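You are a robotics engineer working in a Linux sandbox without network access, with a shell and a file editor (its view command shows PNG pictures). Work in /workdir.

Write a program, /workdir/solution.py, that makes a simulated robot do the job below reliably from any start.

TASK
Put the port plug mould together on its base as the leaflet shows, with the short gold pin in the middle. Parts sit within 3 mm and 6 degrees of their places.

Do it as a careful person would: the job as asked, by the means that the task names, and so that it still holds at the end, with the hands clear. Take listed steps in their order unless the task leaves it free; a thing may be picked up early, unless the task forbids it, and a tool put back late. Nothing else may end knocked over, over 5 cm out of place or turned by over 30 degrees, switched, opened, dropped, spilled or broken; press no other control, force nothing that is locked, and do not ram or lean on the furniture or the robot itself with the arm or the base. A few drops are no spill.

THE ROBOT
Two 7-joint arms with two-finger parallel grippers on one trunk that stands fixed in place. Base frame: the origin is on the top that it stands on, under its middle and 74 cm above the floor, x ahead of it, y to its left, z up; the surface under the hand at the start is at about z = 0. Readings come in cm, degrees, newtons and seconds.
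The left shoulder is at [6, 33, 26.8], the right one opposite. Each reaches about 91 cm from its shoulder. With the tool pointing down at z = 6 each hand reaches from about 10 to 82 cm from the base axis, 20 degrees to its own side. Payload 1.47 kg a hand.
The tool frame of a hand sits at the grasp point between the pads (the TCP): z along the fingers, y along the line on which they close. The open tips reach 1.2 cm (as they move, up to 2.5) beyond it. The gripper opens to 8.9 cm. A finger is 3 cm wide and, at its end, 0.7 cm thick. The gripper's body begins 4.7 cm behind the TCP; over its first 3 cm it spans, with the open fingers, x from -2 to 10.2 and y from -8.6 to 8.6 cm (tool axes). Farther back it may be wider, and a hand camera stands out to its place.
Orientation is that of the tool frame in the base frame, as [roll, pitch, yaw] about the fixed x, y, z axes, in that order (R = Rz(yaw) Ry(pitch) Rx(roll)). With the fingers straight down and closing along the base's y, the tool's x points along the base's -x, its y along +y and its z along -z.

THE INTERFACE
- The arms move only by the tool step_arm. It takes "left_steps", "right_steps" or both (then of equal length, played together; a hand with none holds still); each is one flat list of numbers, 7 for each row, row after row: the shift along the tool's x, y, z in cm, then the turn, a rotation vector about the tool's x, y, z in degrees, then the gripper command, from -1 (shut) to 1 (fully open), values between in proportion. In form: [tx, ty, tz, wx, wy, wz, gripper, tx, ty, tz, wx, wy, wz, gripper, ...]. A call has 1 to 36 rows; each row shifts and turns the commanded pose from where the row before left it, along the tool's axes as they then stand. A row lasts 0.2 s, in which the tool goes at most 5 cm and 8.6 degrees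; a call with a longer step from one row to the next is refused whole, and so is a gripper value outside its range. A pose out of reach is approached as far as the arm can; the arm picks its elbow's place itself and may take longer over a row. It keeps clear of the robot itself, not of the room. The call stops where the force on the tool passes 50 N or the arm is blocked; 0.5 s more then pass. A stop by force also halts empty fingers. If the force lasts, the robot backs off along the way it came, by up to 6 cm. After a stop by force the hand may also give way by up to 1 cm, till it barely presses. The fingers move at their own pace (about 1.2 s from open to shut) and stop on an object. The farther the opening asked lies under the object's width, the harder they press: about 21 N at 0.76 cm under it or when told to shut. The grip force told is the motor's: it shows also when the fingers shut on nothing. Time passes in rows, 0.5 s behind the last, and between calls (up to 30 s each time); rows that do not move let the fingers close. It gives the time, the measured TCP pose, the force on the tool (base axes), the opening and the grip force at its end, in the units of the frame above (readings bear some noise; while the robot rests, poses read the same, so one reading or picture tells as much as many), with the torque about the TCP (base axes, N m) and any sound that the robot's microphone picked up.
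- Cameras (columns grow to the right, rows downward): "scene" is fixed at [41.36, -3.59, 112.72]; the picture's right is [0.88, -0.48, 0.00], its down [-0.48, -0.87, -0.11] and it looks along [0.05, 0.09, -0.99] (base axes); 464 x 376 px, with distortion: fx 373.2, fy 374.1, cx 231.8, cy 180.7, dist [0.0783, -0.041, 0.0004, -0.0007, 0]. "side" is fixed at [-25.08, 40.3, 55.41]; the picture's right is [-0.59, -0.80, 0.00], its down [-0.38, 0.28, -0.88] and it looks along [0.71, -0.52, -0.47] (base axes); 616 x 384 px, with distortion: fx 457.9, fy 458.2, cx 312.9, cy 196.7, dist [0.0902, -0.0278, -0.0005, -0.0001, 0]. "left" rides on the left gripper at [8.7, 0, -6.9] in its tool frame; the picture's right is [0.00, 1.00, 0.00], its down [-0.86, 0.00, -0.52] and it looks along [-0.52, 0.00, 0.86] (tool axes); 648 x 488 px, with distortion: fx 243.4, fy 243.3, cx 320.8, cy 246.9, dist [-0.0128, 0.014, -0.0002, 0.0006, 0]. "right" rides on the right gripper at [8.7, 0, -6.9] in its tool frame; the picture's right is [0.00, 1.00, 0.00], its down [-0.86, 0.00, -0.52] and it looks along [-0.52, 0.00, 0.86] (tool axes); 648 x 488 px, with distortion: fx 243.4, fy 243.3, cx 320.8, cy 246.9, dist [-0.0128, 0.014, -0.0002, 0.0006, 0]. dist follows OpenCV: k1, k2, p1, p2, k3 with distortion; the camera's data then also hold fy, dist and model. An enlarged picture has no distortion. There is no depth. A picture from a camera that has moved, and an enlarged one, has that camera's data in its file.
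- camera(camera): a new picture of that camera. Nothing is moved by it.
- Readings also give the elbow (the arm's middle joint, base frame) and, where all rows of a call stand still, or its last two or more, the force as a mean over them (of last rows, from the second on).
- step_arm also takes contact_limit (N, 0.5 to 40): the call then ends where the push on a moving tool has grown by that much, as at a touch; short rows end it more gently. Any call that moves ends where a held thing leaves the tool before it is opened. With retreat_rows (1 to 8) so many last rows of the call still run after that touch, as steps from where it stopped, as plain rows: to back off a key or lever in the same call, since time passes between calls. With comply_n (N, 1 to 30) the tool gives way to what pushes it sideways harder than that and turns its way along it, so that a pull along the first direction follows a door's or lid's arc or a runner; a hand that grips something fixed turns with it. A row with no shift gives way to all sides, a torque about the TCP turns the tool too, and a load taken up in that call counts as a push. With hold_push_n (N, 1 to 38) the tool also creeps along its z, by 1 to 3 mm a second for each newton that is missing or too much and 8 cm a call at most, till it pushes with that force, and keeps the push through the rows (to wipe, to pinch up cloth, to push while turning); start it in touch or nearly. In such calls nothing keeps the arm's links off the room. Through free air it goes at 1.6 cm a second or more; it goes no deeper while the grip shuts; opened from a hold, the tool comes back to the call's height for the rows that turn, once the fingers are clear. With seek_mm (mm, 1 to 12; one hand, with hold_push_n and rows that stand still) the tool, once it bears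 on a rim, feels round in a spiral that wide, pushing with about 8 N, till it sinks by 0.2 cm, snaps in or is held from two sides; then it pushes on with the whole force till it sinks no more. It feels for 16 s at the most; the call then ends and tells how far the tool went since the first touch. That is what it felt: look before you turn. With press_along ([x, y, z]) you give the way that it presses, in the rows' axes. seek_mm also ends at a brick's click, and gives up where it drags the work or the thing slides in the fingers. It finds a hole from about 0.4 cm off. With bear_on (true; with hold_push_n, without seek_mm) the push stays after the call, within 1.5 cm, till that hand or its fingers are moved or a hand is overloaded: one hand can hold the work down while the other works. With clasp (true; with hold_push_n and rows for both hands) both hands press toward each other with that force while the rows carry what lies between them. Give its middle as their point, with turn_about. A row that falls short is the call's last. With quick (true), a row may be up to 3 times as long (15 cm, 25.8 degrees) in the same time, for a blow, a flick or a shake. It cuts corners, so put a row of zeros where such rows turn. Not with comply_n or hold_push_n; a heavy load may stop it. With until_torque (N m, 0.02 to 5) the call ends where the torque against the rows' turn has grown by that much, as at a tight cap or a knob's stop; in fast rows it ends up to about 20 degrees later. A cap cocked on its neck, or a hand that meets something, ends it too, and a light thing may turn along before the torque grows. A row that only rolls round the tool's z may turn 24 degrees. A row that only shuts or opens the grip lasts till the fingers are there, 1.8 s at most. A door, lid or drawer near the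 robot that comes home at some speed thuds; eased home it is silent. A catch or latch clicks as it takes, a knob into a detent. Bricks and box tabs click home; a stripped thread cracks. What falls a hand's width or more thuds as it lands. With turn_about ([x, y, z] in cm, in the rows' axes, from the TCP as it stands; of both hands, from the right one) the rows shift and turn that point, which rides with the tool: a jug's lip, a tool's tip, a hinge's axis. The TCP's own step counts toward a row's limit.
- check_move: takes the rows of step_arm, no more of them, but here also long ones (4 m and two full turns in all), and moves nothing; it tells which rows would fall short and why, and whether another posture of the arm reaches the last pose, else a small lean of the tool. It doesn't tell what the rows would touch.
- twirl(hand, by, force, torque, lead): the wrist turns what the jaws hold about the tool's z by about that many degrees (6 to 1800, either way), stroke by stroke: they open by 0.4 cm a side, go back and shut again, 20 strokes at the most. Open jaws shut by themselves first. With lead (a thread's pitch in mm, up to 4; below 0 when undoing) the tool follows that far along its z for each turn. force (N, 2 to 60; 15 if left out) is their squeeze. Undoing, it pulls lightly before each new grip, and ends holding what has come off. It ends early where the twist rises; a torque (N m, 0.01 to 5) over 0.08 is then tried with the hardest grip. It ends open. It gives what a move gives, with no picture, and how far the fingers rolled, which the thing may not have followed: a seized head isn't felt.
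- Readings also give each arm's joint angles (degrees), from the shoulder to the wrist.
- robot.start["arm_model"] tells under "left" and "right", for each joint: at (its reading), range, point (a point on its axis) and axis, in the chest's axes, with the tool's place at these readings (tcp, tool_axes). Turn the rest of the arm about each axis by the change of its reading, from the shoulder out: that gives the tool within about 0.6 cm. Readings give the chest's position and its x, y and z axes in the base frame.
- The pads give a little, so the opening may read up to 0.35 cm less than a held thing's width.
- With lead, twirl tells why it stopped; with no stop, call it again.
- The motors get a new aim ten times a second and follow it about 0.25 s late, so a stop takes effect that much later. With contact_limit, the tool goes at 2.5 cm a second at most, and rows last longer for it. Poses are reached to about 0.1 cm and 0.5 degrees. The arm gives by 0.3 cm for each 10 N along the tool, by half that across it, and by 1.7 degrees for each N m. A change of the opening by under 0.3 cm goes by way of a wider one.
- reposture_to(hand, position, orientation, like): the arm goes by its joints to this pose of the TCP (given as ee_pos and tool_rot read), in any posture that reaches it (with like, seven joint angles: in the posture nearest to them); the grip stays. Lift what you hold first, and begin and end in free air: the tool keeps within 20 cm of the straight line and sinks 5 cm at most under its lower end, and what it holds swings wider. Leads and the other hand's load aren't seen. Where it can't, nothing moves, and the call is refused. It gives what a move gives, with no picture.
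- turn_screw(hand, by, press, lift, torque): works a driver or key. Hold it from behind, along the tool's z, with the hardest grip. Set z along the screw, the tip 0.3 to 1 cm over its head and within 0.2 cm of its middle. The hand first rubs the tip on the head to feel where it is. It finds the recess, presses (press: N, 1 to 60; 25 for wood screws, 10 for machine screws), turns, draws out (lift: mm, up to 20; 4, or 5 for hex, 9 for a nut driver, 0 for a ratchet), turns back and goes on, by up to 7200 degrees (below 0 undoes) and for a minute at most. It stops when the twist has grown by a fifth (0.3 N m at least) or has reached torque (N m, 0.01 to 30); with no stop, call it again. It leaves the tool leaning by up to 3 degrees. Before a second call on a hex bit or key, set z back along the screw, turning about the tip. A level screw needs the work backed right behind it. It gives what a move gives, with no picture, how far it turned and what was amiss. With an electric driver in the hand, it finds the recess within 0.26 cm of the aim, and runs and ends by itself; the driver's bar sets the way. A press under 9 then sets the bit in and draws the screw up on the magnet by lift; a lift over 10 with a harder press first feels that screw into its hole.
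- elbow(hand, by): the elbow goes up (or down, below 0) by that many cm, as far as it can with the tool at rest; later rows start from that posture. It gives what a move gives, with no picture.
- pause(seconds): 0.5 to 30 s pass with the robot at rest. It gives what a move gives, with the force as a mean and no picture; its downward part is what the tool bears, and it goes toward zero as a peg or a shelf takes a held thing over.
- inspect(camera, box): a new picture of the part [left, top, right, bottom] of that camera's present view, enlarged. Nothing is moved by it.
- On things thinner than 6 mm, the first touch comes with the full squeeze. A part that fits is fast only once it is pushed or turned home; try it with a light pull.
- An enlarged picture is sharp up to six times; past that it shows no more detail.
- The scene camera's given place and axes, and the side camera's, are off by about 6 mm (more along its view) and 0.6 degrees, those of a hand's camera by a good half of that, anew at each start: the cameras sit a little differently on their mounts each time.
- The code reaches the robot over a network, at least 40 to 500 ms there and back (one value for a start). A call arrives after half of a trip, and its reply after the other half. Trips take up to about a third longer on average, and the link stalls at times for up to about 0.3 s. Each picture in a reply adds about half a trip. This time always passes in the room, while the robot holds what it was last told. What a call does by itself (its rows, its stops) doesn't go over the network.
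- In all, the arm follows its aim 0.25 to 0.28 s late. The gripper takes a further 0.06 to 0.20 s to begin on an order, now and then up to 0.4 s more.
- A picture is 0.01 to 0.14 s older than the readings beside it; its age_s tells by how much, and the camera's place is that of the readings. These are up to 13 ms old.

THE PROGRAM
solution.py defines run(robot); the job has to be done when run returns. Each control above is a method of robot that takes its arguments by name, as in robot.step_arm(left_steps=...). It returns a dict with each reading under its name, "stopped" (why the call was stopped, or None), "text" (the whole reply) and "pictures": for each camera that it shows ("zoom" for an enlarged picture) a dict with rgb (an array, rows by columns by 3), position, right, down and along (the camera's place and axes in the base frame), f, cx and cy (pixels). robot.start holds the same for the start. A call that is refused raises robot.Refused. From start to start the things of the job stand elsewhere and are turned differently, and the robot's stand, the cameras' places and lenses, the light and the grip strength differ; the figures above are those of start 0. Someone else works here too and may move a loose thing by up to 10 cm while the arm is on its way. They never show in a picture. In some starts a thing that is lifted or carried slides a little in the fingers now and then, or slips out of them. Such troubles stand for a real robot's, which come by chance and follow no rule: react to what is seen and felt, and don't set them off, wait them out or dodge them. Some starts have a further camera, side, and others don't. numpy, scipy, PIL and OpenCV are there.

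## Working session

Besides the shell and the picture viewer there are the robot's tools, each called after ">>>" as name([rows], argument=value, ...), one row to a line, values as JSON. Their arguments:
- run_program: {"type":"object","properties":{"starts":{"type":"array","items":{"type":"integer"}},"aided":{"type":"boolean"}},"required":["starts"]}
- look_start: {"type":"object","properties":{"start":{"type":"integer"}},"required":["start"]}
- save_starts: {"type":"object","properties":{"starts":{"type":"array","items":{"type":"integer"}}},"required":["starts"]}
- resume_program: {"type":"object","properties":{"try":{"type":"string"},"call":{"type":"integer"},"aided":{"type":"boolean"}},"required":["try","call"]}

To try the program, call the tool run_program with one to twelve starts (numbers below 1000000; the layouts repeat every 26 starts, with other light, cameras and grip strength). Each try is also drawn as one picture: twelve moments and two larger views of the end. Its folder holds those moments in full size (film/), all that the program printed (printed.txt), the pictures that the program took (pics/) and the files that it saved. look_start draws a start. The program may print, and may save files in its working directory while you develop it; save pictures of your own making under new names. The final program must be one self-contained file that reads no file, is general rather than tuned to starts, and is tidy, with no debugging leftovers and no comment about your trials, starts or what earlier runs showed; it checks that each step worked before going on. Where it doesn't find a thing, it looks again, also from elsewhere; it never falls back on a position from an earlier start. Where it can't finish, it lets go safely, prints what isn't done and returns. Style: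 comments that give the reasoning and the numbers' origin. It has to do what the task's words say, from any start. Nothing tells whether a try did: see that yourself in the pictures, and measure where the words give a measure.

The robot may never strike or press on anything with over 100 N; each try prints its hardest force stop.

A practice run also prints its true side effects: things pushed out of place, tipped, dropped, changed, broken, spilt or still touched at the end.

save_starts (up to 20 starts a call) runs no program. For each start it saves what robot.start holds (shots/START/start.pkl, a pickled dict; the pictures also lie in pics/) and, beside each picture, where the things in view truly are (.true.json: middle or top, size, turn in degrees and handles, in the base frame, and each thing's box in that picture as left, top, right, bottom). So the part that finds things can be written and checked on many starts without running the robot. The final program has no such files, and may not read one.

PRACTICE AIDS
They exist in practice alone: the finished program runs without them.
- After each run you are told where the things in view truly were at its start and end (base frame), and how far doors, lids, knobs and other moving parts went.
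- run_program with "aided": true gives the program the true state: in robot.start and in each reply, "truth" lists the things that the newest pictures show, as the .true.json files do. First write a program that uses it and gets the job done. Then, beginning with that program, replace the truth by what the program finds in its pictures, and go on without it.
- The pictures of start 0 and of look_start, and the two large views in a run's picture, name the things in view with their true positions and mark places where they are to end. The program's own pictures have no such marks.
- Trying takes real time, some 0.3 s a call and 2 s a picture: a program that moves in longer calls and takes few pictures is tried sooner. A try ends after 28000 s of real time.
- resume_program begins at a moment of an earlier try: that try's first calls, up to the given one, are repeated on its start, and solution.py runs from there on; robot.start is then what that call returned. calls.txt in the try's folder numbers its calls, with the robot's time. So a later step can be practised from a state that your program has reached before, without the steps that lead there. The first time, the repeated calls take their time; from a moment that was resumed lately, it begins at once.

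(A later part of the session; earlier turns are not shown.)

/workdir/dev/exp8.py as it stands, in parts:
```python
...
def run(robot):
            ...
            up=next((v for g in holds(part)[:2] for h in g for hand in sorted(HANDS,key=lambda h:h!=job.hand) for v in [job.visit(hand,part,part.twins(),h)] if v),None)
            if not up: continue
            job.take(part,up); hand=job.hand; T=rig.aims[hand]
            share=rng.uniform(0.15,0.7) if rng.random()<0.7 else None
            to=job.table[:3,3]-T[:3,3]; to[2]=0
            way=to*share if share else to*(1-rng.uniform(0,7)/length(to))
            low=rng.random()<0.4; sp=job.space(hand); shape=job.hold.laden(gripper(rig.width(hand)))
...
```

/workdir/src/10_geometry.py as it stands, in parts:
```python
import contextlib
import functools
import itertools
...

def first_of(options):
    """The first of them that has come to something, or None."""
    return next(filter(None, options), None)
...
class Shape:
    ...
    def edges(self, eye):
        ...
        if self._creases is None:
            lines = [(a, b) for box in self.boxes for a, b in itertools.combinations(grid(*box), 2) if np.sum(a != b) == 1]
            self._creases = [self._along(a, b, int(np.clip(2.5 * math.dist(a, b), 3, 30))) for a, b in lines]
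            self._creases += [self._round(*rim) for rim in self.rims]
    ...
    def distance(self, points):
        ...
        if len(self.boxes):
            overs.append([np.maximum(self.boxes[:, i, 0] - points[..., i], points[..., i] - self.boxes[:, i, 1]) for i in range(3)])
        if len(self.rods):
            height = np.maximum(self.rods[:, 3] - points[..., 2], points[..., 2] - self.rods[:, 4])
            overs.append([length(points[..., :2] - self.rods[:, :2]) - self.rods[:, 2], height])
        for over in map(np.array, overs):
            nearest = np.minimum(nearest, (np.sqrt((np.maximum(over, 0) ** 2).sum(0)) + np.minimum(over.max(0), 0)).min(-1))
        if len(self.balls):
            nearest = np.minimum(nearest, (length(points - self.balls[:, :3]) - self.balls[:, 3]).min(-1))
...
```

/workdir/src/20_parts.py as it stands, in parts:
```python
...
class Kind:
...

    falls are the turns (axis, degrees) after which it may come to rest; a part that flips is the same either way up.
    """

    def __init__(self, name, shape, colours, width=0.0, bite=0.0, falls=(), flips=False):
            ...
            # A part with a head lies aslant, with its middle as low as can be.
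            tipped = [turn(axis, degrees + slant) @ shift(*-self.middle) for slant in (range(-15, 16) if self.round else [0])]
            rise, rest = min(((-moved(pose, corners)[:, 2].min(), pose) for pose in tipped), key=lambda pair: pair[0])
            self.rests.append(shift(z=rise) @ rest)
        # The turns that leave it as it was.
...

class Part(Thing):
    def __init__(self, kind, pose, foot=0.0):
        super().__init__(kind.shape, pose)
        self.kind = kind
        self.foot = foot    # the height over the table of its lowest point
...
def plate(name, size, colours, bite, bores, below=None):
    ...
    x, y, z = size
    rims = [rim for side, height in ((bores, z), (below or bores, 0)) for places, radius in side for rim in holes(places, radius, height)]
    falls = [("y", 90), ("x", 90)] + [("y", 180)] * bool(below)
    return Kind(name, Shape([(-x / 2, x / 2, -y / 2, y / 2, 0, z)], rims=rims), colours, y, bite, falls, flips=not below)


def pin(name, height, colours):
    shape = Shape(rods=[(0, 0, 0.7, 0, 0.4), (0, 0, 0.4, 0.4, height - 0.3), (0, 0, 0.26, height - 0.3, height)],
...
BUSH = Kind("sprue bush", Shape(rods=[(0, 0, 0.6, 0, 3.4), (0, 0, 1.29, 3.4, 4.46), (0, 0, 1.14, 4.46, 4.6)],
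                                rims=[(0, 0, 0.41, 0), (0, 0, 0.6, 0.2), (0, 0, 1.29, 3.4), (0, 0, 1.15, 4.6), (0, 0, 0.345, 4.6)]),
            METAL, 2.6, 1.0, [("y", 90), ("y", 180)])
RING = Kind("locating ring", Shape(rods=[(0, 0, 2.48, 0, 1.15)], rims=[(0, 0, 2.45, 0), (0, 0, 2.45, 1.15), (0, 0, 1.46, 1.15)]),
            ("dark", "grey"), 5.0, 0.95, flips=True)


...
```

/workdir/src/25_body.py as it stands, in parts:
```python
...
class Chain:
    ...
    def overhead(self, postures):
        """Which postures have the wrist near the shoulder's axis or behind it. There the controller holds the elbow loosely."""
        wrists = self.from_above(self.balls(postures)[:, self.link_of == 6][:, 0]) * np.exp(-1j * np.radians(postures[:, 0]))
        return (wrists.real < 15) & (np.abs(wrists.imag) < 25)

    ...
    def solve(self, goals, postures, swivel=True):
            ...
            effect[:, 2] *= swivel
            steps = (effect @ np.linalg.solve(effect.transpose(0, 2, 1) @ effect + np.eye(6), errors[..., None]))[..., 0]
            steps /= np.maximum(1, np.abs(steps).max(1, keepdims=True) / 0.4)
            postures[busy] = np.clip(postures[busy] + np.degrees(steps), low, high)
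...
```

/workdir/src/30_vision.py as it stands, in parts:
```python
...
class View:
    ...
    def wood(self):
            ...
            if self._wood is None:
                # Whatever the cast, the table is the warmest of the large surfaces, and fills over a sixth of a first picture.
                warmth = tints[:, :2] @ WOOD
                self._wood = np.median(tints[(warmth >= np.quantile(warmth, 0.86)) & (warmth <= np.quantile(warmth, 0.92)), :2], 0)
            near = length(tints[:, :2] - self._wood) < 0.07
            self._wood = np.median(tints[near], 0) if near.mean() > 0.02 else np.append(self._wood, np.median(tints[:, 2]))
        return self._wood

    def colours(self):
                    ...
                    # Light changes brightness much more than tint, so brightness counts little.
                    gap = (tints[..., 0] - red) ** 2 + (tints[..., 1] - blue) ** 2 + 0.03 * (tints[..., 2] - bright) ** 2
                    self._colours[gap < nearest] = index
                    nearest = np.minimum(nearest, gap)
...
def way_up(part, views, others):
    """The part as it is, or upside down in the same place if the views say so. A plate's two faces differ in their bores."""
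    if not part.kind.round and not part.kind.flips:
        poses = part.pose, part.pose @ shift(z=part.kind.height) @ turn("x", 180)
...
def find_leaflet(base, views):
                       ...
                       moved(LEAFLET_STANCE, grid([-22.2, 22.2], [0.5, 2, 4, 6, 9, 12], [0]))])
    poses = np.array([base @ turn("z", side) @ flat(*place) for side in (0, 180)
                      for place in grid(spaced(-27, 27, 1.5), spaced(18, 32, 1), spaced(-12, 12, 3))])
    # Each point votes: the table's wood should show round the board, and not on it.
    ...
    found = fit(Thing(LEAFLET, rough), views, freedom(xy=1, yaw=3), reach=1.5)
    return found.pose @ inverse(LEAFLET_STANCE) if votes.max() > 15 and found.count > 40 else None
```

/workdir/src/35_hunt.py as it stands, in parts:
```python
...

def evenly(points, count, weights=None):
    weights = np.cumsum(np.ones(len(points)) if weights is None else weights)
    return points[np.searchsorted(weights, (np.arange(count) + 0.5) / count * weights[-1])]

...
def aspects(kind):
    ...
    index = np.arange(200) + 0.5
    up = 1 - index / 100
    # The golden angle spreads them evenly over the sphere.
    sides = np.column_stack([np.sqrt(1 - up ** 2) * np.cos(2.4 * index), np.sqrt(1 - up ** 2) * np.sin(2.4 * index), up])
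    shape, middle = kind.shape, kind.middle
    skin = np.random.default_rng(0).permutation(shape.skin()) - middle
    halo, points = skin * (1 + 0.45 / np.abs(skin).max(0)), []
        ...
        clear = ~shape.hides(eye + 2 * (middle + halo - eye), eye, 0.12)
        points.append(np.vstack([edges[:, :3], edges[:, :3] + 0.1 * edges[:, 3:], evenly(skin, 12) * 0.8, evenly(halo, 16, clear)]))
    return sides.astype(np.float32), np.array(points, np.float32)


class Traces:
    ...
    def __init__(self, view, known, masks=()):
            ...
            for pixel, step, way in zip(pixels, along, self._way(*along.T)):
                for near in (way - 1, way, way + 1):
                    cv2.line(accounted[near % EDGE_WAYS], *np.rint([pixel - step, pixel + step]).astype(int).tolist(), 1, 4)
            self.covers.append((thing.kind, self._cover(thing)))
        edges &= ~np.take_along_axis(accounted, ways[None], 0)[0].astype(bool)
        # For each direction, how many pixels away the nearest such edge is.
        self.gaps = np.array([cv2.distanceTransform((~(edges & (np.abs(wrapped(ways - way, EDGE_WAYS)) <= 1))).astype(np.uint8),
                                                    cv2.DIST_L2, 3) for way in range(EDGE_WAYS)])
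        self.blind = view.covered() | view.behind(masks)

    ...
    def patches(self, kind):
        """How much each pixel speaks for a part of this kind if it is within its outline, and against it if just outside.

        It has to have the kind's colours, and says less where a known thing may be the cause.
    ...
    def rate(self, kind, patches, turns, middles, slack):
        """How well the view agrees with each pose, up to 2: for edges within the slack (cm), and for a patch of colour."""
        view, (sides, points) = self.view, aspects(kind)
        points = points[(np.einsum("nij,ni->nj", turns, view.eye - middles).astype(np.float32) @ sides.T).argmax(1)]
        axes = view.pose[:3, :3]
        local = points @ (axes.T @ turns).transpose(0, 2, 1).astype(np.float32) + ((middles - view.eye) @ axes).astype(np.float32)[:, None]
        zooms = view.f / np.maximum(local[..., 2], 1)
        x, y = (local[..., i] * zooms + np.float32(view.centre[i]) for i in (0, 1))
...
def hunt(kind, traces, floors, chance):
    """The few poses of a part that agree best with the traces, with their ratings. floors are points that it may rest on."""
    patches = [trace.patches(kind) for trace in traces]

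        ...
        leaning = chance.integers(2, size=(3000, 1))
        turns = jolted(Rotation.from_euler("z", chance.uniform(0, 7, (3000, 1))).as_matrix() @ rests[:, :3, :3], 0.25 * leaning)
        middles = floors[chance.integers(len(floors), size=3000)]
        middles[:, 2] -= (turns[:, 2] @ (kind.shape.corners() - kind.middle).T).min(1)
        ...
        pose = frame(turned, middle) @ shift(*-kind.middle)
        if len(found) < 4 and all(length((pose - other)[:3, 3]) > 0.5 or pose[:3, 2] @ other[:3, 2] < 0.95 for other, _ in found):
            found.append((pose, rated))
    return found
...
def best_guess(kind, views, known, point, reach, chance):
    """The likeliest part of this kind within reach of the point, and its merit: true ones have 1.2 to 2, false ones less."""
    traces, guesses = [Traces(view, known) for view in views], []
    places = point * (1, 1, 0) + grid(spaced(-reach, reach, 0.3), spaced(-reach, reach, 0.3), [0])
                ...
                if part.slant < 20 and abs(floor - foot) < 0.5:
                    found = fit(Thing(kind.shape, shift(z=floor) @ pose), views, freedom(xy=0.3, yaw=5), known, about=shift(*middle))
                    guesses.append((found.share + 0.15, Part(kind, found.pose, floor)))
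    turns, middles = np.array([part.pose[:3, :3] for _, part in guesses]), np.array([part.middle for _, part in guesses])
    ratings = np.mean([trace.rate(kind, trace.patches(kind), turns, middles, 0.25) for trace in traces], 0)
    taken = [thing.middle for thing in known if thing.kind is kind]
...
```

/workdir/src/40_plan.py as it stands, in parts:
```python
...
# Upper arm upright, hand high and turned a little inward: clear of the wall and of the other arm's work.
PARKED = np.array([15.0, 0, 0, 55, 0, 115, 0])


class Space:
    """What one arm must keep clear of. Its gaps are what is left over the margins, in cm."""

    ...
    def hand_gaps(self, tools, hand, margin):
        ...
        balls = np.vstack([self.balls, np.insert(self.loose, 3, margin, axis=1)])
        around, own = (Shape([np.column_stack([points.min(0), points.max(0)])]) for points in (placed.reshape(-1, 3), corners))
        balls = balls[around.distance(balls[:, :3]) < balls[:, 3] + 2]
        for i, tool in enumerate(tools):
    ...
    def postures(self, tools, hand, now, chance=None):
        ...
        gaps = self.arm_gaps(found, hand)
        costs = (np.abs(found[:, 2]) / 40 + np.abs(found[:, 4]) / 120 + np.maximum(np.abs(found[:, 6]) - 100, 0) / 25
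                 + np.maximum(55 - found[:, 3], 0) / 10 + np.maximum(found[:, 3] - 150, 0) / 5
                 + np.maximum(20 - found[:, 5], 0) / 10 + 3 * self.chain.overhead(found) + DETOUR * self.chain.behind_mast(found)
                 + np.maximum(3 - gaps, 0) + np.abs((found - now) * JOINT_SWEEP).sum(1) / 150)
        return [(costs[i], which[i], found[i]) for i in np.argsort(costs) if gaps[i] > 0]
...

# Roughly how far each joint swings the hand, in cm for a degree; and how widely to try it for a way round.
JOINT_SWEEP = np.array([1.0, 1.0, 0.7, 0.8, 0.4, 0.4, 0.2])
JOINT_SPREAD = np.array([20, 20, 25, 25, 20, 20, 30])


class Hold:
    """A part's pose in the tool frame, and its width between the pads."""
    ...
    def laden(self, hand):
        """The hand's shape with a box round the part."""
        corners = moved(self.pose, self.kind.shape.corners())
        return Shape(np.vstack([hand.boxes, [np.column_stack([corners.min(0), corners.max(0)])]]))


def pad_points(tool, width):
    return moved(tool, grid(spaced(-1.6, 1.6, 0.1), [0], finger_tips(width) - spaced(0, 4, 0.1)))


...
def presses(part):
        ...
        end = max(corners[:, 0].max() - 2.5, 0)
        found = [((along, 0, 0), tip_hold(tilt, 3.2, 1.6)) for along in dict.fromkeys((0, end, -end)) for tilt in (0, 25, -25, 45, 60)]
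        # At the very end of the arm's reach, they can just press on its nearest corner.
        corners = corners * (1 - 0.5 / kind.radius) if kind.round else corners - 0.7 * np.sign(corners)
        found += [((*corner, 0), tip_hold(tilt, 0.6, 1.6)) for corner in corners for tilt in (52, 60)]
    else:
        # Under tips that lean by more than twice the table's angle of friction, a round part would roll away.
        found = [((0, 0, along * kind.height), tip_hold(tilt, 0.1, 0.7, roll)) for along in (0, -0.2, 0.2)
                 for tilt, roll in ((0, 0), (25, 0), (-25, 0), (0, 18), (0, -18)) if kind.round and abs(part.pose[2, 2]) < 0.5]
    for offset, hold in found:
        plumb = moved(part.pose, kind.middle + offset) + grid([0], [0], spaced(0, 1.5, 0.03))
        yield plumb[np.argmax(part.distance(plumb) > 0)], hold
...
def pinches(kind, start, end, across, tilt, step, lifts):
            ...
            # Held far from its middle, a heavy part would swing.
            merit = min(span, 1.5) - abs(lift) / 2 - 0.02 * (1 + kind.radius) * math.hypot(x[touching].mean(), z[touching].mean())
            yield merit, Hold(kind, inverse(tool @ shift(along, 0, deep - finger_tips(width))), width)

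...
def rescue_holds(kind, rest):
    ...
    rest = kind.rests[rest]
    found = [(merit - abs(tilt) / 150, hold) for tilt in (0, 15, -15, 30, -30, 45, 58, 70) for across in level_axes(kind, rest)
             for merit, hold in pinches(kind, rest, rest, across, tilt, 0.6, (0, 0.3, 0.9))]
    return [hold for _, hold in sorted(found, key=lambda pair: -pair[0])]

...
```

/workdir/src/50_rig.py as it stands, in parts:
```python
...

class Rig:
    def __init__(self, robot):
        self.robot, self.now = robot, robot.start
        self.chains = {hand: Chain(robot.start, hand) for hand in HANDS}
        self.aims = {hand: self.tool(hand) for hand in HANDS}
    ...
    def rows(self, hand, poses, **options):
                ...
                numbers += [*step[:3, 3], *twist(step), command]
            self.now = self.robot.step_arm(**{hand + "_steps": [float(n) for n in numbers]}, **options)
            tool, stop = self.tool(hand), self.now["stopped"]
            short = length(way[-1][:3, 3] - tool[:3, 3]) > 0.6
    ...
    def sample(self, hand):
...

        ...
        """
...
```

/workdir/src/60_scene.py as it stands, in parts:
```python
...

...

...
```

```bash
cd /workdir; cat > tmp/tidy1.py <<'EOF'
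exec(open('/workdir/dev/ed.py').read())
sub('src/10_geometry.py',
('import contextlib\n','''"""Puts the port plug mould together on its base, in the order of the leaflet's steps.

Every thing is a few boxes and rods of known size. Its colour says where it may be, and drawing its edges onto
those in a picture says exactly where it is. The hand cameras are first calibrated on the base, because their
given places are off by some 3 mm, while the parts' bores leave only 0.5 mm.

Each part is then taken by the arm and the hold that suit both its place and its seat; one that is hard to get at
is first drawn nearer, or set down elsewhere. It is lined up by pictures of itself and of the mould from the same
posture, lowered till it bears, and checked by its height and by a last picture. Whatever goes otherwise is a
Setback: the hand gets clear, the job looks at how things now are, and goes on from there.

The file reads from the bottom up: Job (what to do next), Handler (the hands' work), Planner (which hand and
hold), Scene (where everything is), Rig (the robot's controls), and above them what these are built on.
"""

import contextlib
'''),
('''            lines = [(a, b) for box in self.boxes for a, b in itertools.combinations(grid(*box), 2) if np.sum(a != b) == 1]
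''','''            pairs = [pair for box in self.boxes for pair in itertools.combinations(grid(*box), 2)]
            lines = [(a, b) for a, b in pairs if np.sum(a != b) == 1]
'''),
('''            overs.append([np.maximum(self.boxes[:, i, 0] - points[..., i], points[..., i] - self.boxes[:, i, 1]) for i in range(3)])
''','''            overs.append([np.maximum(self.boxes[:, i, 0] - points[..., i], points[..., i] - self.boxes[:, i, 1])
                          for i in range(3)])
'''),
('''            nearest = np.minimum(nearest, (np.sqrt((np.maximum(over, 0) ** 2).sum(0)) + np.minimum(over.max(0), 0)).min(-1))
''','''            outside, inside = np.sqrt((np.maximum(over, 0) ** 2).sum(0)), np.minimum(over.max(0), 0)
            nearest = np.minimum(nearest, (outside + inside).min(-1))
'''))
sub('src/20_parts.py',
('''    falls are the turns (axis, degrees) after which it may come to rest; a part that flips is the same either way up.
''','''    falls are the turns (axis, degrees) after which it may come to rest; a part that flips is the same either way up.
'''),
('''            tipped = [turn(axis, degrees + slant) @ shift(*-self.middle) for slant in (range(-15, 16) if self.round else [0])]
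            rise, rest = min(((-moved(pose, corners)[:, 2].min(), pose) for pose in tipped), key=lambda pair: pair[0])
''','''            slants = range(-15, 16) if self.round else [0]
            tipped = [turn(axis, degrees + slant) @ shift(*-self.middle) for slant in slants]
            rise, rest = min(((-moved(pose, corners)[:, 2].min(), pose) for pose in tipped), key=lambda pair: pair[0])
'''),
('''class Part(Thing):
''','''class Part(Thing):
    """One part of a kind, where it is thought to be."""

'''),
('''    rims = [rim for side, height in ((bores, z), (below or bores, 0)) for places, radius in side for rim in holes(places, radius, height)]
    falls = [("y", 90), ("x", 90)] + [("y", 180)] * bool(below)
    return Kind(name, Shape([(-x / 2, x / 2, -y / 2, y / 2, 0, z)], rims=rims), colours, y, bite, falls, flips=not below)
''','''    rims = [rim for side, height in ((bores, z), (below or bores, 0))
            for places, radius in side for rim in holes(places, radius, height)]
    shape = Shape([(-x / 2, x / 2, -y / 2, y / 2, 0, z)], rims=rims)
    falls = [("y", 90), ("x", 90)] + [("y", 180)] * bool(below)
    return Kind(name, shape, colours, y, bite, falls, flips=not below)
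'''),
('''                                rims=[(0, 0, 0.41, 0), (0, 0, 0.6, 0.2), (0, 0, 1.29, 3.4), (0, 0, 1.15, 4.6), (0, 0, 0.345, 4.6)]),
''','''                                rims=[(0, 0, 0.41, 0), (0, 0, 0.6, 0.2), (0, 0, 1.29, 3.4), (0, 0, 1.15, 4.6),
                                      (0, 0, 0.345, 4.6)]),
'''),
('''RING = Kind("locating ring", Shape(rods=[(0, 0, 2.48, 0, 1.15)], rims=[(0, 0, 2.45, 0), (0, 0, 2.45, 1.15), (0, 0, 1.46, 1.15)]),
''','''RING = Kind("locating ring", Shape(rods=[(0, 0, 2.48, 0, 1.15)],
                                   rims=[(0, 0, 2.45, 0), (0, 0, 2.45, 1.15), (0, 0, 1.46, 1.15)]),
'''))
sub('src/25_body.py',
('''        """Which postures have the wrist near the shoulder's axis or behind it. There the controller holds the elbow loosely."""
        wrists = self.from_above(self.balls(postures)[:, self.link_of == 6][:, 0]) * np.exp(-1j * np.radians(postures[:, 0]))
''','''        """Which postures have the wrist near the shoulder's axis or behind it, where the elbow is held loosely."""
        wrists = self.from_above(self.balls(postures)[:, self.link_of == 6][:, 0])
        wrists = wrists * np.exp(-1j * np.radians(postures[:, 0]))
'''),
('''            steps = (effect @ np.linalg.solve(effect.transpose(0, 2, 1) @ effect + np.eye(6), errors[..., None]))[..., 0]
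''','''            damped = effect.transpose(0, 2, 1) @ effect + np.eye(6)
            steps = (effect @ np.linalg.solve(damped, errors[..., None]))[..., 0]
'''))
sub('src/30_vision.py',
('''                # Whatever the cast, the table is the warmest of the large surfaces, and fills over a sixth of a first picture.
                warmth = tints[:, :2] @ WOOD
                self._wood = np.median(tints[(warmth >= np.quantile(warmth, 0.86)) & (warmth <= np.quantile(warmth, 0.92)), :2], 0)
            near = length(tints[:, :2] - self._wood) < 0.07
            self._wood = np.median(tints[near], 0) if near.mean() > 0.02 else np.append(self._wood, np.median(tints[:, 2]))
''','''                # Whatever the cast, the table is the warmest large surface, and fills over a sixth of a first picture.
                warmth = tints[:, :2] @ WOOD
                low, high = np.quantile(warmth, (0.86, 0.92))
                self._wood = np.median(tints[(warmth >= low) & (warmth <= high), :2], 0)
            near = length(tints[:, :2] - self._wood) < 0.07
            if near.mean() > 0.02:
                self._wood = np.median(tints[near], 0)
            else:
                self._wood = np.append(self._wood, np.median(tints[:, 2]))
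'''),
('''                    gap = (tints[..., 0] - red) ** 2 + (tints[..., 1] - blue) ** 2 + 0.03 * (tints[..., 2] - bright) ** 2
''','''                    gap = ((tints[..., 0] - red) ** 2 + (tints[..., 1] - blue) ** 2
                           + 0.03 * (tints[..., 2] - bright) ** 2)
'''),
('''    """The part as it is, or upside down in the same place if the views say so. A plate's two faces differ in their bores."""
''','''    """The part as it is, or upside down in the same place if the views show the bores of its other face."""
'''))
sub('src/35_hunt.py',
('''def evenly(points, count, weights=None):
''','''def evenly(points, count, weights=None):
    """So many of the points, spread by their weights."""
'''),
('''    up = 1 - index / 100
    # The golden angle spreads them evenly over the sphere.
    sides = np.column_stack([np.sqrt(1 - up ** 2) * np.cos(2.4 * index), np.sqrt(1 - up ** 2) * np.sin(2.4 * index), up])
''','''    up = 1 - index / 100
    out = np.sqrt(1 - up ** 2)
    # The golden angle spreads them evenly over the sphere.
    sides = np.column_stack([out * np.cos(2.4 * index), out * np.sin(2.4 * index), up])
'''),
('''        points.append(np.vstack([edges[:, :3], edges[:, :3] + 0.1 * edges[:, 3:], evenly(skin, 12) * 0.8, evenly(halo, 16, clear)]))
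''','''        points.append(np.vstack([edges[:, :3], edges[:, :3] + 0.1 * edges[:, 3:],
                                 evenly(skin, 12) * 0.8, evenly(halo, 16, clear)]))
'''),
('''                for near in (way - 1, way, way + 1):
                    cv2.line(accounted[near % EDGE_WAYS], *np.rint([pixel - step, pixel + step]).astype(int).tolist(), 1, 4)
''','''                ends = np.rint([pixel - step, pixel + step]).astype(int).tolist()
                for near in (way - 1, way, way + 1):
                    cv2.line(accounted[near % EDGE_WAYS], *ends, 1, 4)
'''),
('''        self.gaps = np.array([cv2.distanceTransform((~(edges & (np.abs(wrapped(ways - way, EDGE_WAYS)) <= 1))).astype(np.uint8),
                                                    cv2.DIST_L2, 3) for way in range(EDGE_WAYS)])
''','''        alike = [edges & (np.abs(wrapped(ways - way, EDGE_WAYS)) <= 1) for way in range(EDGE_WAYS)]
        self.gaps = np.array([cv2.distanceTransform((~some).astype(np.uint8), cv2.DIST_L2, 3) for some in alike])
'''),
('''        """How much each pixel speaks for a part of this kind if it is within its outline, and against it if just outside.
''','''        """How much each pixel speaks for a part of this kind if within its outline, and against it if just outside.
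'''),
('''        """How well the view agrees with each pose, up to 2: for edges within the slack (cm), and for a patch of colour."""
''','''        """How well the view agrees with each pose: up to 1 for edges within the slack (cm), and 1 for its colour."""
'''),
('''        local = points @ (axes.T @ turns).transpose(0, 2, 1).astype(np.float32) + ((middles - view.eye) @ axes).astype(np.float32)[:, None]
''','''        local = (points @ (axes.T @ turns).transpose(0, 2, 1).astype(np.float32)
                 + ((middles - view.eye) @ axes).astype(np.float32)[:, None])
'''),
('''    """The few poses of a part that agree best with the traces, with their ratings. floors are points that it may rest on."""
''','''    """The few poses of a part that agree best with the traces, and their ratings. floors are where it may rest."""
'''),
('''        turns = jolted(Rotation.from_euler("z", chance.uniform(0, 7, (3000, 1))).as_matrix() @ rests[:, :3, :3], 0.25 * leaning)
''','''        headings = Rotation.from_euler("z", chance.uniform(0, 7, (3000, 1))).as_matrix()
        turns = jolted(headings @ rests[:, :3, :3], 0.25 * leaning)
'''),
('''        if len(found) < 4 and all(length((pose - other)[:3, 3]) > 0.5 or pose[:3, 2] @ other[:3, 2] < 0.95 for other, _ in found):
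''','''        is_new = all(length((pose - other)[:3, 3]) > 0.5 or pose[:3, 2] @ other[:3, 2] < 0.95 for other, _ in found)
        if is_new and len(found) < 4:
'''),
('''    """The likeliest part of this kind within reach of the point, and its merit: true ones have 1.2 to 2, false ones less."""
''','''    """The likeliest part of this kind within reach of the point, and its merit.

    The merit is the share of its edges that are borne out plus half its rating, so about 2 at the most.
    """
'''),
('''                    found = fit(Thing(kind.shape, shift(z=floor) @ pose), views, freedom(xy=0.3, yaw=5), known, about=shift(*middle))
''','''                    squarely = Thing(kind.shape, shift(z=floor) @ pose)
                    found = fit(squarely, views, freedom(xy=0.3, yaw=5), known, about=shift(*middle))
'''),
('''    turns, middles = np.array([part.pose[:3, :3] for _, part in guesses]), np.array([part.middle for _, part in guesses])
''','''    turns = np.array([part.pose[:3, :3] for _, part in guesses])
    middles = np.array([part.middle for _, part in guesses])
'''))
sub('src/40_plan.py',
('''        around, own = (Shape([np.column_stack([points.min(0), points.max(0)])]) for points in (placed.reshape(-1, 3), corners))
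''','''        around, own = Shape([box_round(placed.reshape(-1, 3))]), Shape([box_round(corners)])
'''),
('''        costs = (np.abs(found[:, 2]) / 40 + np.abs(found[:, 4]) / 120 + np.maximum(np.abs(found[:, 6]) - 100, 0) / 25
                 + np.maximum(55 - found[:, 3], 0) / 10 + np.maximum(found[:, 3] - 150, 0) / 5
                 + np.maximum(20 - found[:, 5], 0) / 10 + 3 * self.chain.overhead(found) + DETOUR * self.chain.behind_mast(found)
''','''        # It costs to have the arm twisted, stretched, folded or its wrist straight, to be near things, and to go far.
        costs = (np.abs(found[:, 2]) / 40 + np.abs(found[:, 4]) / 120 + np.maximum(np.abs(found[:, 6]) - 100, 0) / 25
                 + np.maximum(55 - found[:, 3], 0) / 10 + np.maximum(found[:, 3] - 150, 0) / 5
                 + np.maximum(20 - found[:, 5], 0) / 10
                 + 3 * self.chain.overhead(found) + DETOUR * self.chain.behind_mast(found)
'''),
('''        corners = moved(self.pose, self.kind.shape.corners())
        return Shape(np.vstack([hand.boxes, [np.column_stack([corners.min(0), corners.max(0)])]]))
''','''        return Shape([*hand.boxes, box_round(moved(self.pose, self.kind.shape.corners()))])
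'''),
('''        found = [((along, 0, 0), tip_hold(tilt, 3.2, 1.6)) for along in dict.fromkeys((0, end, -end)) for tilt in (0, 25, -25, 45, 60)]
''','''        found = [((along, 0, 0), tip_hold(tilt, 3.2, 1.6))
                 for along in dict.fromkeys((0, end, -end)) for tilt in (0, 25, -25, 45, 60)]
'''),
('''    else:
        # Under tips that lean by more than twice the table's angle of friction, a round part would roll away.
        found = [((0, 0, along * kind.height), tip_hold(tilt, 0.1, 0.7, roll)) for along in (0, -0.2, 0.2)
                 for tilt, roll in ((0, 0), (25, 0), (-25, 0), (0, 18), (0, -18)) if kind.round and abs(part.pose[2, 2]) < 0.5]
''','''    elif kind.round and abs(part.pose[2, 2]) < 0.5:
        # Under tips that lean by more than twice the table's angle of friction, a round part would roll away.
        found = [((0, 0, along * kind.height), tip_hold(tilt, 0.1, 0.7, roll))
                 for along in (0, -0.2, 0.2) for tilt, roll in ((0, 0), (25, 0), (-25, 0), (0, 18), (0, -18))]
    else:
        return
'''),
('''            merit = min(span, 1.5) - abs(lift) / 2 - 0.02 * (1 + kind.radius) * math.hypot(x[touching].mean(), z[touching].mean())
''','''            swing = 0.02 * (1 + kind.radius) * math.hypot(x[touching].mean(), z[touching].mean())
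            merit = min(span, 1.5) - abs(lift) / 2 - swing
'''),
('''    found = [(merit - abs(tilt) / 150, hold) for tilt in (0, 15, -15, 30, -30, 45, 58, 70) for across in level_axes(kind, rest)
             for merit''','''    found = [(merit - abs(tilt) / 150, hold)
             for tilt in (0, 15, -15, 30, -30, 45, 58, 70) for across in level_axes(kind, rest)
             for merit'''),
('''def pad_points(tool, width):
''','''def pad_points(tool, width):
    """Points all over the face of a pad, halfway between the two."""
'''),
('''

# Roughly how far each joint swings the hand, in cm for a degree; and how widely to try it for a way round.
JOINT_SWEEP = np.array([1.0, 1.0, 0.7, 0.8, 0.4, 0.4, 0.2])
JOINT_SPREAD = np.array([20, 20, 25, 25, 20, 20, 30])
''',''),
('''PARKED = np.array([15.0, 0, 0, 55, 0, 115, 0])
''','''PARKED = np.array([15.0, 0, 0, 55, 0, 115, 0])
# Roughly how far each joint swings the hand, in cm for a degree; and how widely to try it for a way round.
JOINT_SWEEP = np.array([1.0, 1.0, 0.7, 0.8, 0.4, 0.4, 0.2])
JOINT_SPREAD = np.array([20, 20, 25, 25, 20, 20, 30])
'''))
sub('src/10_geometry.py',
('''def first_of(options):
''','''def box_round(points):
    return np.column_stack([points.min(0), points.max(0)])


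def first_of(options):
'''))
sub('src/50_rig.py',
('''        The joints go in steps, which put the hand some 0.5 mm off its aim at random; so one reading counts only in part.
''','''        The joints go in steps, which put the hand some 0.5 mm off its aim at random; so one reading counts in part.
'''),
('''class Rig:
''','''class Rig:
    """The robot, with its latest readings, and the pose that each hand has last been told to take (its aim)."""

'''),
('''            self.now = self.robot.step_arm(**{hand + "_steps": [float(n) for n in numbers]}, **options)
''','''            try:
                self.now = self.robot.step_arm(**{hand + "_steps": [float(n) for n in numbers]}, **options)
            except self.robot.Refused as refusal:
                return str(refusal)
'''))
sub('src/60_scene.py',
('''class Scene:
''','''class Scene:
    """What is known of the things on the table, and the ways to learn more."""

'''),
('''            # In one long move the elbow may stray by 3 cm, or the controller pick another posture; in short ones they don't.
''','''            # In a long move the elbow may stray by 3 cm, or the controller pick another posture; not so in short ones.
'''),
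('''        At heading 0 the camera is on the hand's far side; at tilt 31 it looks straight down. Gives whether one of them could be reached.
''','''        At heading 0 the camera is on the hand's far side; at tilt 31 it looks straight down.
        Gives whether one of the stances could be reached.
'''),
('''        for aside in (0, 25):
            for heading, tilt, distance in ((-110, 0, 27), (-55, -25, 36), (0, 0, 25), (0, 20, 38), (55, -25, 26), (110, 0, 34)):
''','''        stations = (-110, 0, 27), (-55, -25, 36), (0, 0, 25), (0, 20, 38), (55, -25, 26), (110, 0, 34)
        for aside in (0, 25):
            for heading, tilt, distance in stations:
'''),
('''        """Looks closely at a loose part. Gives whether it is there, or None if the view can't tell; if gone, it is forgotten."""
''','''        """Looks closely at a loose part, and forgets it if it is gone. Gives whether it is there; None if unsure."""
'''),
('''            found = fit(Thing(part.shape, part.resting()), [view], freedom(xy=0.15, yaw=1), others, 0.2, shift(*part.middle))
''','''            resting = Thing(part.shape, part.resting())
            found = fit(resting, [view], freedom(xy=0.15, yaw=1), others, 0.2, shift(*part.middle))
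'''),
('''    def lose(self, part):
''','''    def lose(self, part):
        """Notes that a part is not where it was, so that it is searched for. The pins go with their rack."""
'''),
('''        return any(self.aim_camera(hand, point, distance, list(stances)) for hand in sorted(HANDS, key=lambda h: h != self.hand))
''','''        hands = sorted(HANDS, key=lambda hand: hand != self.hand)
        return any(self.aim_camera(hand, point, distance, list(stances)) for hand in hands)
'''),
('''        """Four pictures of all within reach of a point: from three sides and from above, or, far out, from the near side."""
''','''        """Four pictures of all within reach of a point: from three sides and above, or, far out, from the near side."""
'''),
('''        sides += [(range(-90, 91, 30), (28,))] + [(range(heading - 15, heading + 16, 15), (50, 65)) for heading in (-50, 50, 0)]
        views = (self.rig.look(self.hand, corners) for side in sides if self.look_round(point, 28, list(itertools.product(*side))))
''','''        sides += [(range(-90, 91, 30), (28,))]
        sides += [(range(heading - 15, heading + 16, 15), (50, 65)) for heading in (-50, 50, 0)]
        views = (self.rig.look(self.hand, corners)
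                 for side in sides if self.look_round(point, 28, list(itertools.product(*side))))
'''),
('''        """Looks closely from all sides where a part is thought to be, and takes it as it shows there. Gives whether it does."""
        views = self.views_round(part.middle, part.kind.size + 1.5)
        found, merit = best_guess(part.kind, views, self.things(part), part.middle, 2, self.chance) if views else (None, 0)
        if merit > 1.15:
            self.forget(part)
            self.loose.append(found)
        return merit > 1.15
''','''        """Looks closely from all sides where a part is thought to be. Gives whether it shows there, and notes how."""
        views = self.views_round(part.middle, part.kind.size + 1.5)
        if not views:
            return False
        found, merit = best_guess(part.kind, views, self.things(part), part.middle, 2, self.chance)
        # Close up, a true part has a merit of 1.2 and more, a mere likeness less.
        if merit < 1.15:
            return False
        self.forget(part)
        self.loose.append(found)
        return True
'''),
('''        plates = Shape(rods=[(*chain.shoulder[:2], 12.5, 0, 2) for chain in self.rig.chains.values()] + [(0, 0, 6, 0, 2)])
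        traces = Traces(wide, self.things(), [Thing(BEYOND, self.table), Thing(plates)])
''','''        plates = [(*chain.shoulder[:2], 12.5, 0, 2) for chain in self.rig.chains.values()] + [(0, 0, 6, 0, 2)]
        traces = Traces(wide, self.things(), [Thing(BEYOND, self.table), Thing(Shape(rods=plates))])
'''),
('''        """Wide views from over the table's middle and its ends, then round the mast, which hides much; or from a start outward."""
        stations = [*moved(self.table, [(0, 5, 0), (30, 0, 0), (-30, 0, 0), (40, 20, 0), (-40, 20, 0), (40, -20, 0),
                                        (-40, -20, 0)]), *np.array([(8, 0, 0), (0, 12, 0), (0, -12, 0)])]
        if start is not None:
            stations = sorted(stations + [start], key=lambda station: length(station - start))
''','''        """Wide views from over the table's middle and ends, then round the mast, which hides much.

        With first, they begin over that place and go outward.
        """
        over_table = [(0, 5, 0), (30, 0, 0), (-30, 0, 0), (40, 20, 0), (-40, 20, 0), (40, -20, 0), (-40, -20, 0)]
        stations = [*moved(self.table, over_table), *np.array([(8, 0, 0), (0, 12, 0), (0, -12, 0)])]
        if first is not None:
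            stations = sorted(stations + [first], key=lambda station: length(station - first))
'''),
('def overviews(self, distance, tilts, start=None):','def overviews(self, distance, tilts, first=None):'),
('''        for wide in itertools.chain(self.overviews(42, (15, 30, 45), last_seen), self.overviews(34, (-15, 0), last_seen)):
''','''        for wide in itertools.chain(self.overviews(42, (15, 30, 45), last_seen),
                                    self.overviews(34, (-15, 0), last_seen)):
'''))
sub('src/65_choose.py',
('''    """What to do next with a part. After the visit up it is seated, or set down by the visit down, or drawn along a way."""
''','''    """What to do with a part after the visit up: set it down by the visit down, draw it along a way, or seat it."""
'''),
('''class Planner(Scene):
''','''class Planner(Scene):
    """Chooses the hand, the hold and the ways. Nothing here moves the robot."""

'''),
('''    def visit(self, hand, part, poses, hold, but=(), **options):
''','''    def visit(self, hand, part, poses, hold, but=(), **options):
        """The best visit to one of the poses; the part itself and the things in but are not in the way."""
'''),
('''    def step_for(self, part):
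        return next(step for step in STEPS[len(self.placed):] if step.kind is part.kind)

''',''),
('''        gone = [other for other in self.loose if other is part or other.astray]
''','''        step = next(step for step in STEPS[len(self.placed):] if step.kind is part.kind)
        gone = [other for other in self.loose if other is part or other.astray]
'''),
('''                down = up and (self.table_visit(hand, part, hold) if by_table else self.seat_visit(hand, self.step_for(part), hold, gone))
                if down:
''','''                if not up:
                    continue
                down = self.table_visit(hand, part, hold) if by_table else self.seat_visit(hand, step, hold, gone)
                if down:
'''),
('''            headings = [math.degrees(math.atan2(pose[1, 2], pose[0, 2])) + aside for aside in (0, 180, 12, 192, -12, 168)]
''','''            axis = math.degrees(math.atan2(pose[1, 2], pose[0, 2]))
            headings = [axis + aside for aside in (0, 180, 12, 192, -12, 168)]
'''),
('''                    if around.hand_gaps(line, shape, 0.2).min() > 0 and around.follow(low, line[2::2], shape) is not None:
''','''                    clear = around.hand_gaps(line, shape, 0.2).min() > 0
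                    if clear and around.follow(low, line[2::2], shape) is not None:
'''),
('''        return first_of(plan(part, chance) for plan in (self.plan_turn, self.plan_rescue) for part in parts if part.fallen)
''','''        fallen = [part for part in parts if part.fallen]
        return first_of(plan(part, chance) for plan in (self.plan_turn, self.plan_rescue) for part in fallen)
'''),
('''        """A take-up, or else a drag. With chance it is the last resort, in which a poor hold on a standing part will do."""
''','''        """A take-up, or else a drag. With chance it is the last resort, in which even a poor hold will do."""
'''),
('''        strays = sorted((part for part in self.loose if part.astray and part.kind is not RACK), key=lambda part: -part.heights().max())
''','''        strays = [part for part in self.loose if part.astray and part.kind is not RACK]
        strays.sort(key=lambda part: -part.heights().max())
'''),
('''        blocking = [stray for stray in strays if (np.abs(moved(inverse(self.table), stray.middle)[:2]) < (8, 3.5)).all()]
''','''        blocking = [part for part in strays if (np.abs(moved(inverse(self.table), part.middle)[:2]) < (8, 3.5)).all()]
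'''))
sub('src/70_hands.py',
('''class Handler(Planner):
''','''class Handler(Planner):
    """Carries out the planner's moves, and checks each by feel and by sight."""

'''),
('''    def take(self, part, visit):
''','''    def take(self, part, visit):
        """Takes a loose part up to carrying height."""
'''),
('''    def check_grip(self):
''','''    def check_grip(self):
        # The opening may read up to 0.35 cm less than a held part's width.
'''),
('''        found = fit(part, [view], freedom(xy=0.1, z=0.03 * step.kind.radius, yaw=0 if step.kind.round else 1), self.things())
        return Part(step.kind, found.pose, step.foot) if found.share > 0.55 and length((found.pose - part.pose)[:3, 3]) < 0.25 else None
''','''        loose = freedom(xy=0.1, z=0.03 * step.kind.radius, yaw=0 if step.kind.round else 1)
        found = fit(part, [view], loose, self.things())
        # The task allows 3 mm.
        if found.share > 0.55 and length((found.pose - part.pose)[:3, 3]) < 0.25:
            return Part(step.kind, found.pose, step.foot)
        return None
'''))
sub('src/80_job.py',
('''class Job(Handler):
''','''class Job(Handler):
    """Goes through the leaflet's steps, one action at a time."""

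'''),
('''    def prepare(self):
''','''    def prepare(self):
        """Finds the fixed things, calibrates both hand cameras, and finds the parts."""
'''),
('''    def fetch(self, step):
        for part in self.loose:
            # The search for a part may show it on its seat after all.
            if part.kind is step.kind and length(moved(inverse(self.table), part.pose[:3, 3]) - (step.x, 0, step.foot)) < 0.2:
                if part.slant < 2 and not part.rest and (part.kind.round or abs(wrapped(yaw_of(inverse(self.table) @ part.pose), 180)) < 2):
                    self.forget(part)
                    part.pose = self.table @ flat(step.x, 0, 0, step.foot)
                    part.foot = step.foot
                    return self.placed.append(part)
''','''    def is_seated(self, part, step):
        """Whether a part is on this step's seat, well within the task's 3 mm and 6 degrees."""
        pose = inverse(self.table) @ part.pose
        in_line = part.kind.round or abs(wrapped(yaw_of(pose), 180)) < 2
        return part.kind is step.kind and length(pose[:3, 3] - (step.x, 0, step.foot)) < 0.2 and lean_of(pose) < 2 and in_line

    def fetch(self, step):
        """Makes the next move toward this step."""
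        # The search for a part may have shown it on its seat after all.
        for part in self.loose:
            if self.is_seated(part, step):
                self.forget(part)
                return self.placed.append(Part(part.kind, self.table @ flat(step.x, 0, 0, step.foot), step.foot))
'''),
('''            except Setback as setback:
                reasons[-1] = str(setback)
''','''            except Setback as setback:
                reasons[-1] = str(setback)
                print(f"At the {STEPS[len(self.placed)].kind.name}, looking again: {setback}")
'''),
('''        for action in (self.recover, lambda: self.held and self.put_away(), *[functools.partial(self.park, hand) for hand in HANDS]):
            with contextlib.suppress(Setback):
                action()
''','''        with contextlib.suppress(Setback):
            self.recover()
        # A part that can't be set down stays in the fingers, which is safer than letting it fall.
        for _ in range(3):
            try:
                if self.held:
                    self.put_away()
            except Setback:
                with contextlib.suppress(Setback):
                    self.recover()
        for hand in HANDS:
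            with contextlib.suppress(Setback):
                self.park(hand)
'''))
EOF
python3 tmp/tidy1.py && awk 'length($0)>120{print FILENAME":"FNR": "$0}' src/*.py; grep -n "step_for" src/*.py dev/*.py tmp/t25.py tmp/t55.py tmp/t63.py | head
```

```text
src/80_job.py:52:         return part.kind is step.kind and length(pose[:3, 3] - (step.x, 0, step.foot)) < 0.2 and lean_of(pose) < 2 and in_line
```

```bash
cd /workdir; cat > tmp/tidy2.py <<'EOF'
exec(open('/workdir/dev/ed.py').read())
sub('src/80_job.py',
('''        in_line = part.kind.round or abs(wrapped(yaw_of(pose), 180)) < 2
        return part.kind is step.kind and length(pose[:3, 3] - (step.x, 0, step.foot)) < 0.2 and lean_of(pose) < 2 and in_line
''','''        square = lean_of(pose) < 2 and (part.kind.round or abs(wrapped(yaw_of(pose), 180)) < 2)
        return part.kind is step.kind and square and length(pose[:3, 3] - (step.x, 0, step.foot)) < 0.2
'''),
('''            except Setback as setback:
                reasons[-1] = str(setback)
''','''            except (Setback, ValueError) as setback:    # the latter where a picture shows too little to solve for
                reasons[-1] = str(setback)
'''),
('''    except (Setback, Stuck) as setback:
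        print(f"Stopped: {setback}. Not fitted: {', '.join(step.kind.name for step in STEPS[len(job.placed):])}.")
''','''    except Exception as reason:    # whatever it is, the hands have to end empty and clear
        print(f"Stopped: {reason}. Not fitted: {', '.join(step.kind.name for step in STEPS[len(job.placed):])}.")
'''))
sub('src/65_choose.py',
('''        self.forget(*parts)
        yield
        self.loose += parts
''','''        self.forget(*parts)
        try:
            yield
        finally:
            self.loose += parts
'''),
('''        spans = [np.arange(low + room + 5''','''        # It stays 5 cm more from the table's edges, and off the 12 cm plates under the arms.
        spans = [np.arange(low + room + 5'''),
('''        near = [other for other in sorted(gaps, key=gaps.get)[:5] if gaps[other] < 18]
''','''        # A leaning hand with its camera takes up about 18 cm beside the part.
        near = [other for other in sorted(gaps, key=gaps.get)[:5] if gaps[other] < 18]
'''))
sub('src/60_scene.py',
('''        for attempt in range(3):
            found = [(settle''','''        for _ in range(3):
            # The base is somewhere ahead, within the arms' reach.
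            found = [(settle'''),
('''                if merit < 0.88 or not self.inspect(part):
''','''                # From afar fewer edges show, so less merit is enough for a closer look.
                if merit < 0.88 or not self.inspect(part):
'''),
('''            if rating > 0.8:
''','''            # The full colour of a part and none of its edges would rate 1; a false alarm only costs time.
            if rating > 0.8:
'''),
('''        if found.share > 0.55:
            part.pose = found.pose
''','''        # Near where it is expected, any share that is clearly over a false fit's will do.
        if found.share > 0.55:
            part.pose = found.pose
'''),
('''    def on_table(self, place):
''','''    def on_table(self, place):
        """Whether a place, or each of many, is over the table's top."""
'''),
('''    def overlaps(self, part, depth=0.4):
        skin = moved(part.pose, part.shape.skin())
        return any(thing.distance(skin).min() < -depth or''','''    def overlaps(self, part):
        """Whether the part would reach into something known, by more than the 4 mm that both may be off."""
        skin = moved(part.pose, part.shape.skin())
        return any(thing.distance(skin).min() < -0.4 or'''),
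('''    def spot_pins(self, camera):
''','''    def spot_pins(self, camera):
        """Looks into each hole of the rack for the pins that are missing."""
'''),
('''    def things(self, *but):
''','''    def things(self, *but):
        """The base and all known parts, but these."""
'''),
('''    def space(self, hand, *but, other_parked=False):
''','''    def space(self, hand, *but, other_parked=False):
        """What this arm must keep clear of, with the other arm where it is now or where it parks."""
'''))
sub('src/70_hands.py',
('''        rig.line(hand, shift(*way) @ rig.aims[hand], pace=0.4, hold_push_n=7, press_along=down)
''','''        # 7 N is several times any part's weight, yet light enough for a plate to slide without tipping.
        rig.line(hand, shift(*way) @ rig.aims[hand], pace=0.4, hold_push_n=7, press_along=down)
'''),
('''    def let_go(self, opening):
''','''    def let_go(self, opening):
        """Opens the fingers and leaves the visit."""
'''),
('''            left, asked = lower(aim, max(depth - 0.5, -0.25), 0.2, TOUCH if is_pin else 7)
            if left < depth - 0.22:
''','''            left, asked = lower(aim, max(depth - 0.5, -0.25), 0.2, TOUCH if is_pin else 7)
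            # It is in once it is lower than the arm's error in height could explain.
            if left < depth - 0.22:
'''))
sub('src/30_vision.py',
('''    return found.pose @ inverse(LEAFLET_STANCE) if votes.max() > 15 and found.count > 40 else None
''','''    # One view that shows all 60 points as they should be gives 30 votes.
    return found.pose @ inverse(LEAFLET_STANCE) if votes.max() > 15 and found.count > 40 else None
'''),
('''    poses = np.array([base @ turn("z", side) @ flat(*place) for side in (0, 180)
''','''    # It stands about parallel to the base, some 25 cm behind it.
    poses = np.array([base @ turn("z", side) @ flat(*place) for side in (0, 180)
'''))
EOF
python3 tmp/tidy2.py
python3 - <<'EOF'
exec(open('/workdir/dev/anchors.py').read())
A=dict(ANCHORS); new=[]
for a,l in ANCHORS:
    if 'EXAMINE close' in l: a='found, merit = best_guess(part.kind, views, self.things(part), part.middle, 2, self.chance)'
    if "'seated'" in l: a='found = fit(part, [view], loose, self.things())'
    new.append((a,l))
open('/workdir/dev/anchors.py','w').write('ANCHORS=[\n'+''.join(f' {a!r},\n' for a in new)+']\n')
EOF
python3 dev/build.py debug; python3 dev/build.py; awk 'length($0)>120{print FILENAME":"FNR": "$0}' src/*.py
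python3 - <<'EOF'
import numpy as np
exec(open('/workdir/solution.py').read())
print(len(grid(spaced(-20, 20, 5), [1.2], [0]))*2+30+12)
EOF
cat dev/fake.py | head -40
```

```text
2808 lines
2728 lines
60
exec(open('/workdir/dev/lib.py').read())
B=pickle.load(open('/workdir/tmp/bases.pkl','rb')); Lf=pickle.load(open('/workdir/tmp/leaf.pkl','rb'))
class FakeRobot:
    def __init__(s,n): s.start=pickle.load(open(f'/workdir/shots/{n}/start.pkl','rb'))
def fake(n,cls=None):
    s=(cls or Planner)(FakeRobot(n))
    s.base.pose=B[n] if (inverse(B[n])@Lf[n])[1,3]>0 else B[n]@turn('z',180)
    lp=flat(*Lf[n][:2,3],yaw_of(Lf[n])); s.room=[Thing(LEAFLET,lp@LEAFLET_STANCE),Thing(LEAFLET_FOOT,lp),Thing(MAST)]
    s.loose=true_parts(truth(n)); pins=[p for p in s.loose if p.kind in PINS]; P=np.array([p.pose[:2,3] for p in pins])
    for p in pins: p.foot=2.6
    g=[p for p in pins if p.kind is GOLD_PIN][0]; o=[p for p in pins if p is not g]
    d=o[0].pose[:2,3]-g.pose[:2,3]; d/=length(d); V=s.rig.first.values()
    cands=[Part(RACK,flat(*(P.mean(0)+k*d),math.degrees(math.atan2(d[1],d[0])))) for k in (-2.25,-.75,.75,2.25)]
    cands=[c for c in cands if all(min(length(moved(c.pose,(x,0,0))[:2]-p) for x,_ in RACK_HOLES)<0.5 for p in P)]
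    rack=max(cands,key=lambda c:sum(np.nansum(v.coloured(moved(c.pose,grid([-8,-7,7,8],[-1.5,1.5],[4])),('white','grey'))-.5) for v in V))
    s.loose.append(rack)
    for h in HANDS: put(s,h,PARKED)
    s.hand='left'
    return s
def put(s,h,q):
    T=s.rig.chains[h].tools(q[None])[0]; s.rig.now=dict(s.rig.now); s.rig.now[h+'_joint angles']=q; s.rig.now[h+'_ee_pos']=T[:3,3]; s.rig.now[h+'_tool_rot']=Rotation.from_matrix(T[:3,:3]).as_euler('xyz',degrees=True)
def tilt_of(v): return round(180-lean_of(v.hold.tool(v.pose)))
```

```bash
cd /workdir; export OMP_NUM_THREADS=1; cat > tmp/lint.py <<'EOF'
import dis,builtins,types,ast,re
src=open('/workdir/solution.py').read(); G={}; code=compile(src,'s','exec'); exec(code,G)
def walk(c):
    yield c
    for k in c.co_consts:
        if isinstance(k,types.CodeType): yield from walk(k)
used=set(); attrs=set()
for c in walk(code):
    for i in dis.get_instructions(c):
        if i.opname in('LOAD_GLOBAL','LOAD_NAME'):
            used.add(i.argval)
            if i.opname=='LOAD_GLOBAL' and i.argval not in G and not hasattr(builtins,i.argval): print('undefined',i.argval,c.co_name)
        if i.opname in('LOAD_ATTR','LOAD_METHOD'): attrs.add(i.argval)
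print('unused globals',[k for k in G if k not in used and not k.startswith('__')])
t=ast.parse(src)
for n in ast.walk(t):
    if isinstance(n,ast.ClassDef):
        for f in n.body:
            if isinstance(f,ast.FunctionDef) and f.name not in attrs and not f.name.startswith('__'): print('unused method',n.name,f.name)
    if isinstance(n,ast.Attribute) and isinstance(n.ctx,ast.Store) and n.attr not in attrs: print('unused attr',n.attr)
    if isinstance(n,ast.FunctionDef):
        st={x.id for x in ast.walk(n) if isinstance(x,ast.Name) and isinstance(x.ctx,ast.Store)}|{a.arg for a in n.args.args}
        ld={x.id for x in ast.walk(n) if isinstance(x,ast.Name) and isinstance(x.ctx,ast.Load)}
        u=st-ld-{'_','self'}
        if u: print('unused local',n.name,u)
EOF
python3 tmp/lint.py; (python3 tmp/t25.py 0 4 2>&1 | cut -c1-400) & (python3 tmp/t55.py 0 4 2>&1 | cut -c1-300); wait
```

```text
unused globals ['run']
unused local push_home {'stop'}
unused local lower {'stop'}
0 L22 k8 spacer block r1 (-5.8,-7.9) z0.0  <put  l t60 w5.6 r0 t30 0s> <seat  l t0 w5.6 0s>
1 L12 k7 spacer block r1 (14.3,-8.2) z0.0  <put  r t60 w5.6 r0 t30 1s> <seat  r t0 w5.6 0s>
2 L21 k3 ejector pin r1 (13.2,7.7) z4.0  <put  r t60 w0.8 r0 t33 0s> <seat  r t0 w0.8 0s>
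3 L21 k1 gold pin r0 (6.1,-6.2) z0.0  <seat  r t0 w0.8 0s>
0  <put cover plate(69,-4) l t15 c1 [31, 46, 1, 64, -6, 56, 20] 5s> <drag ejector plate(85,-7) r t45 c4 [34, 58, -29, 62, 62, 29, -49] 3s> <put ejector plate(75,-5) r t30 c3 [21, 63, -22, 36, 50, 79, 94] 1s> 21
4  <drag ejector plate(0,21) r t52 c5 [67, 20, -6, 109, 46, 86, -138] 19s> <seat ejector plate(2,11) r t0 c5 [54, -7, 14, 134, 2, 52, -29] 0s> <drag cavity plate(5,-16) l t25 c4 [80, -15, -9, 145, 30, 49, -99] 2s> <seat locating ring(86,10) l t45 c3 [31, 59, -29, 59, 61, 30, -48] 0s> 26
```

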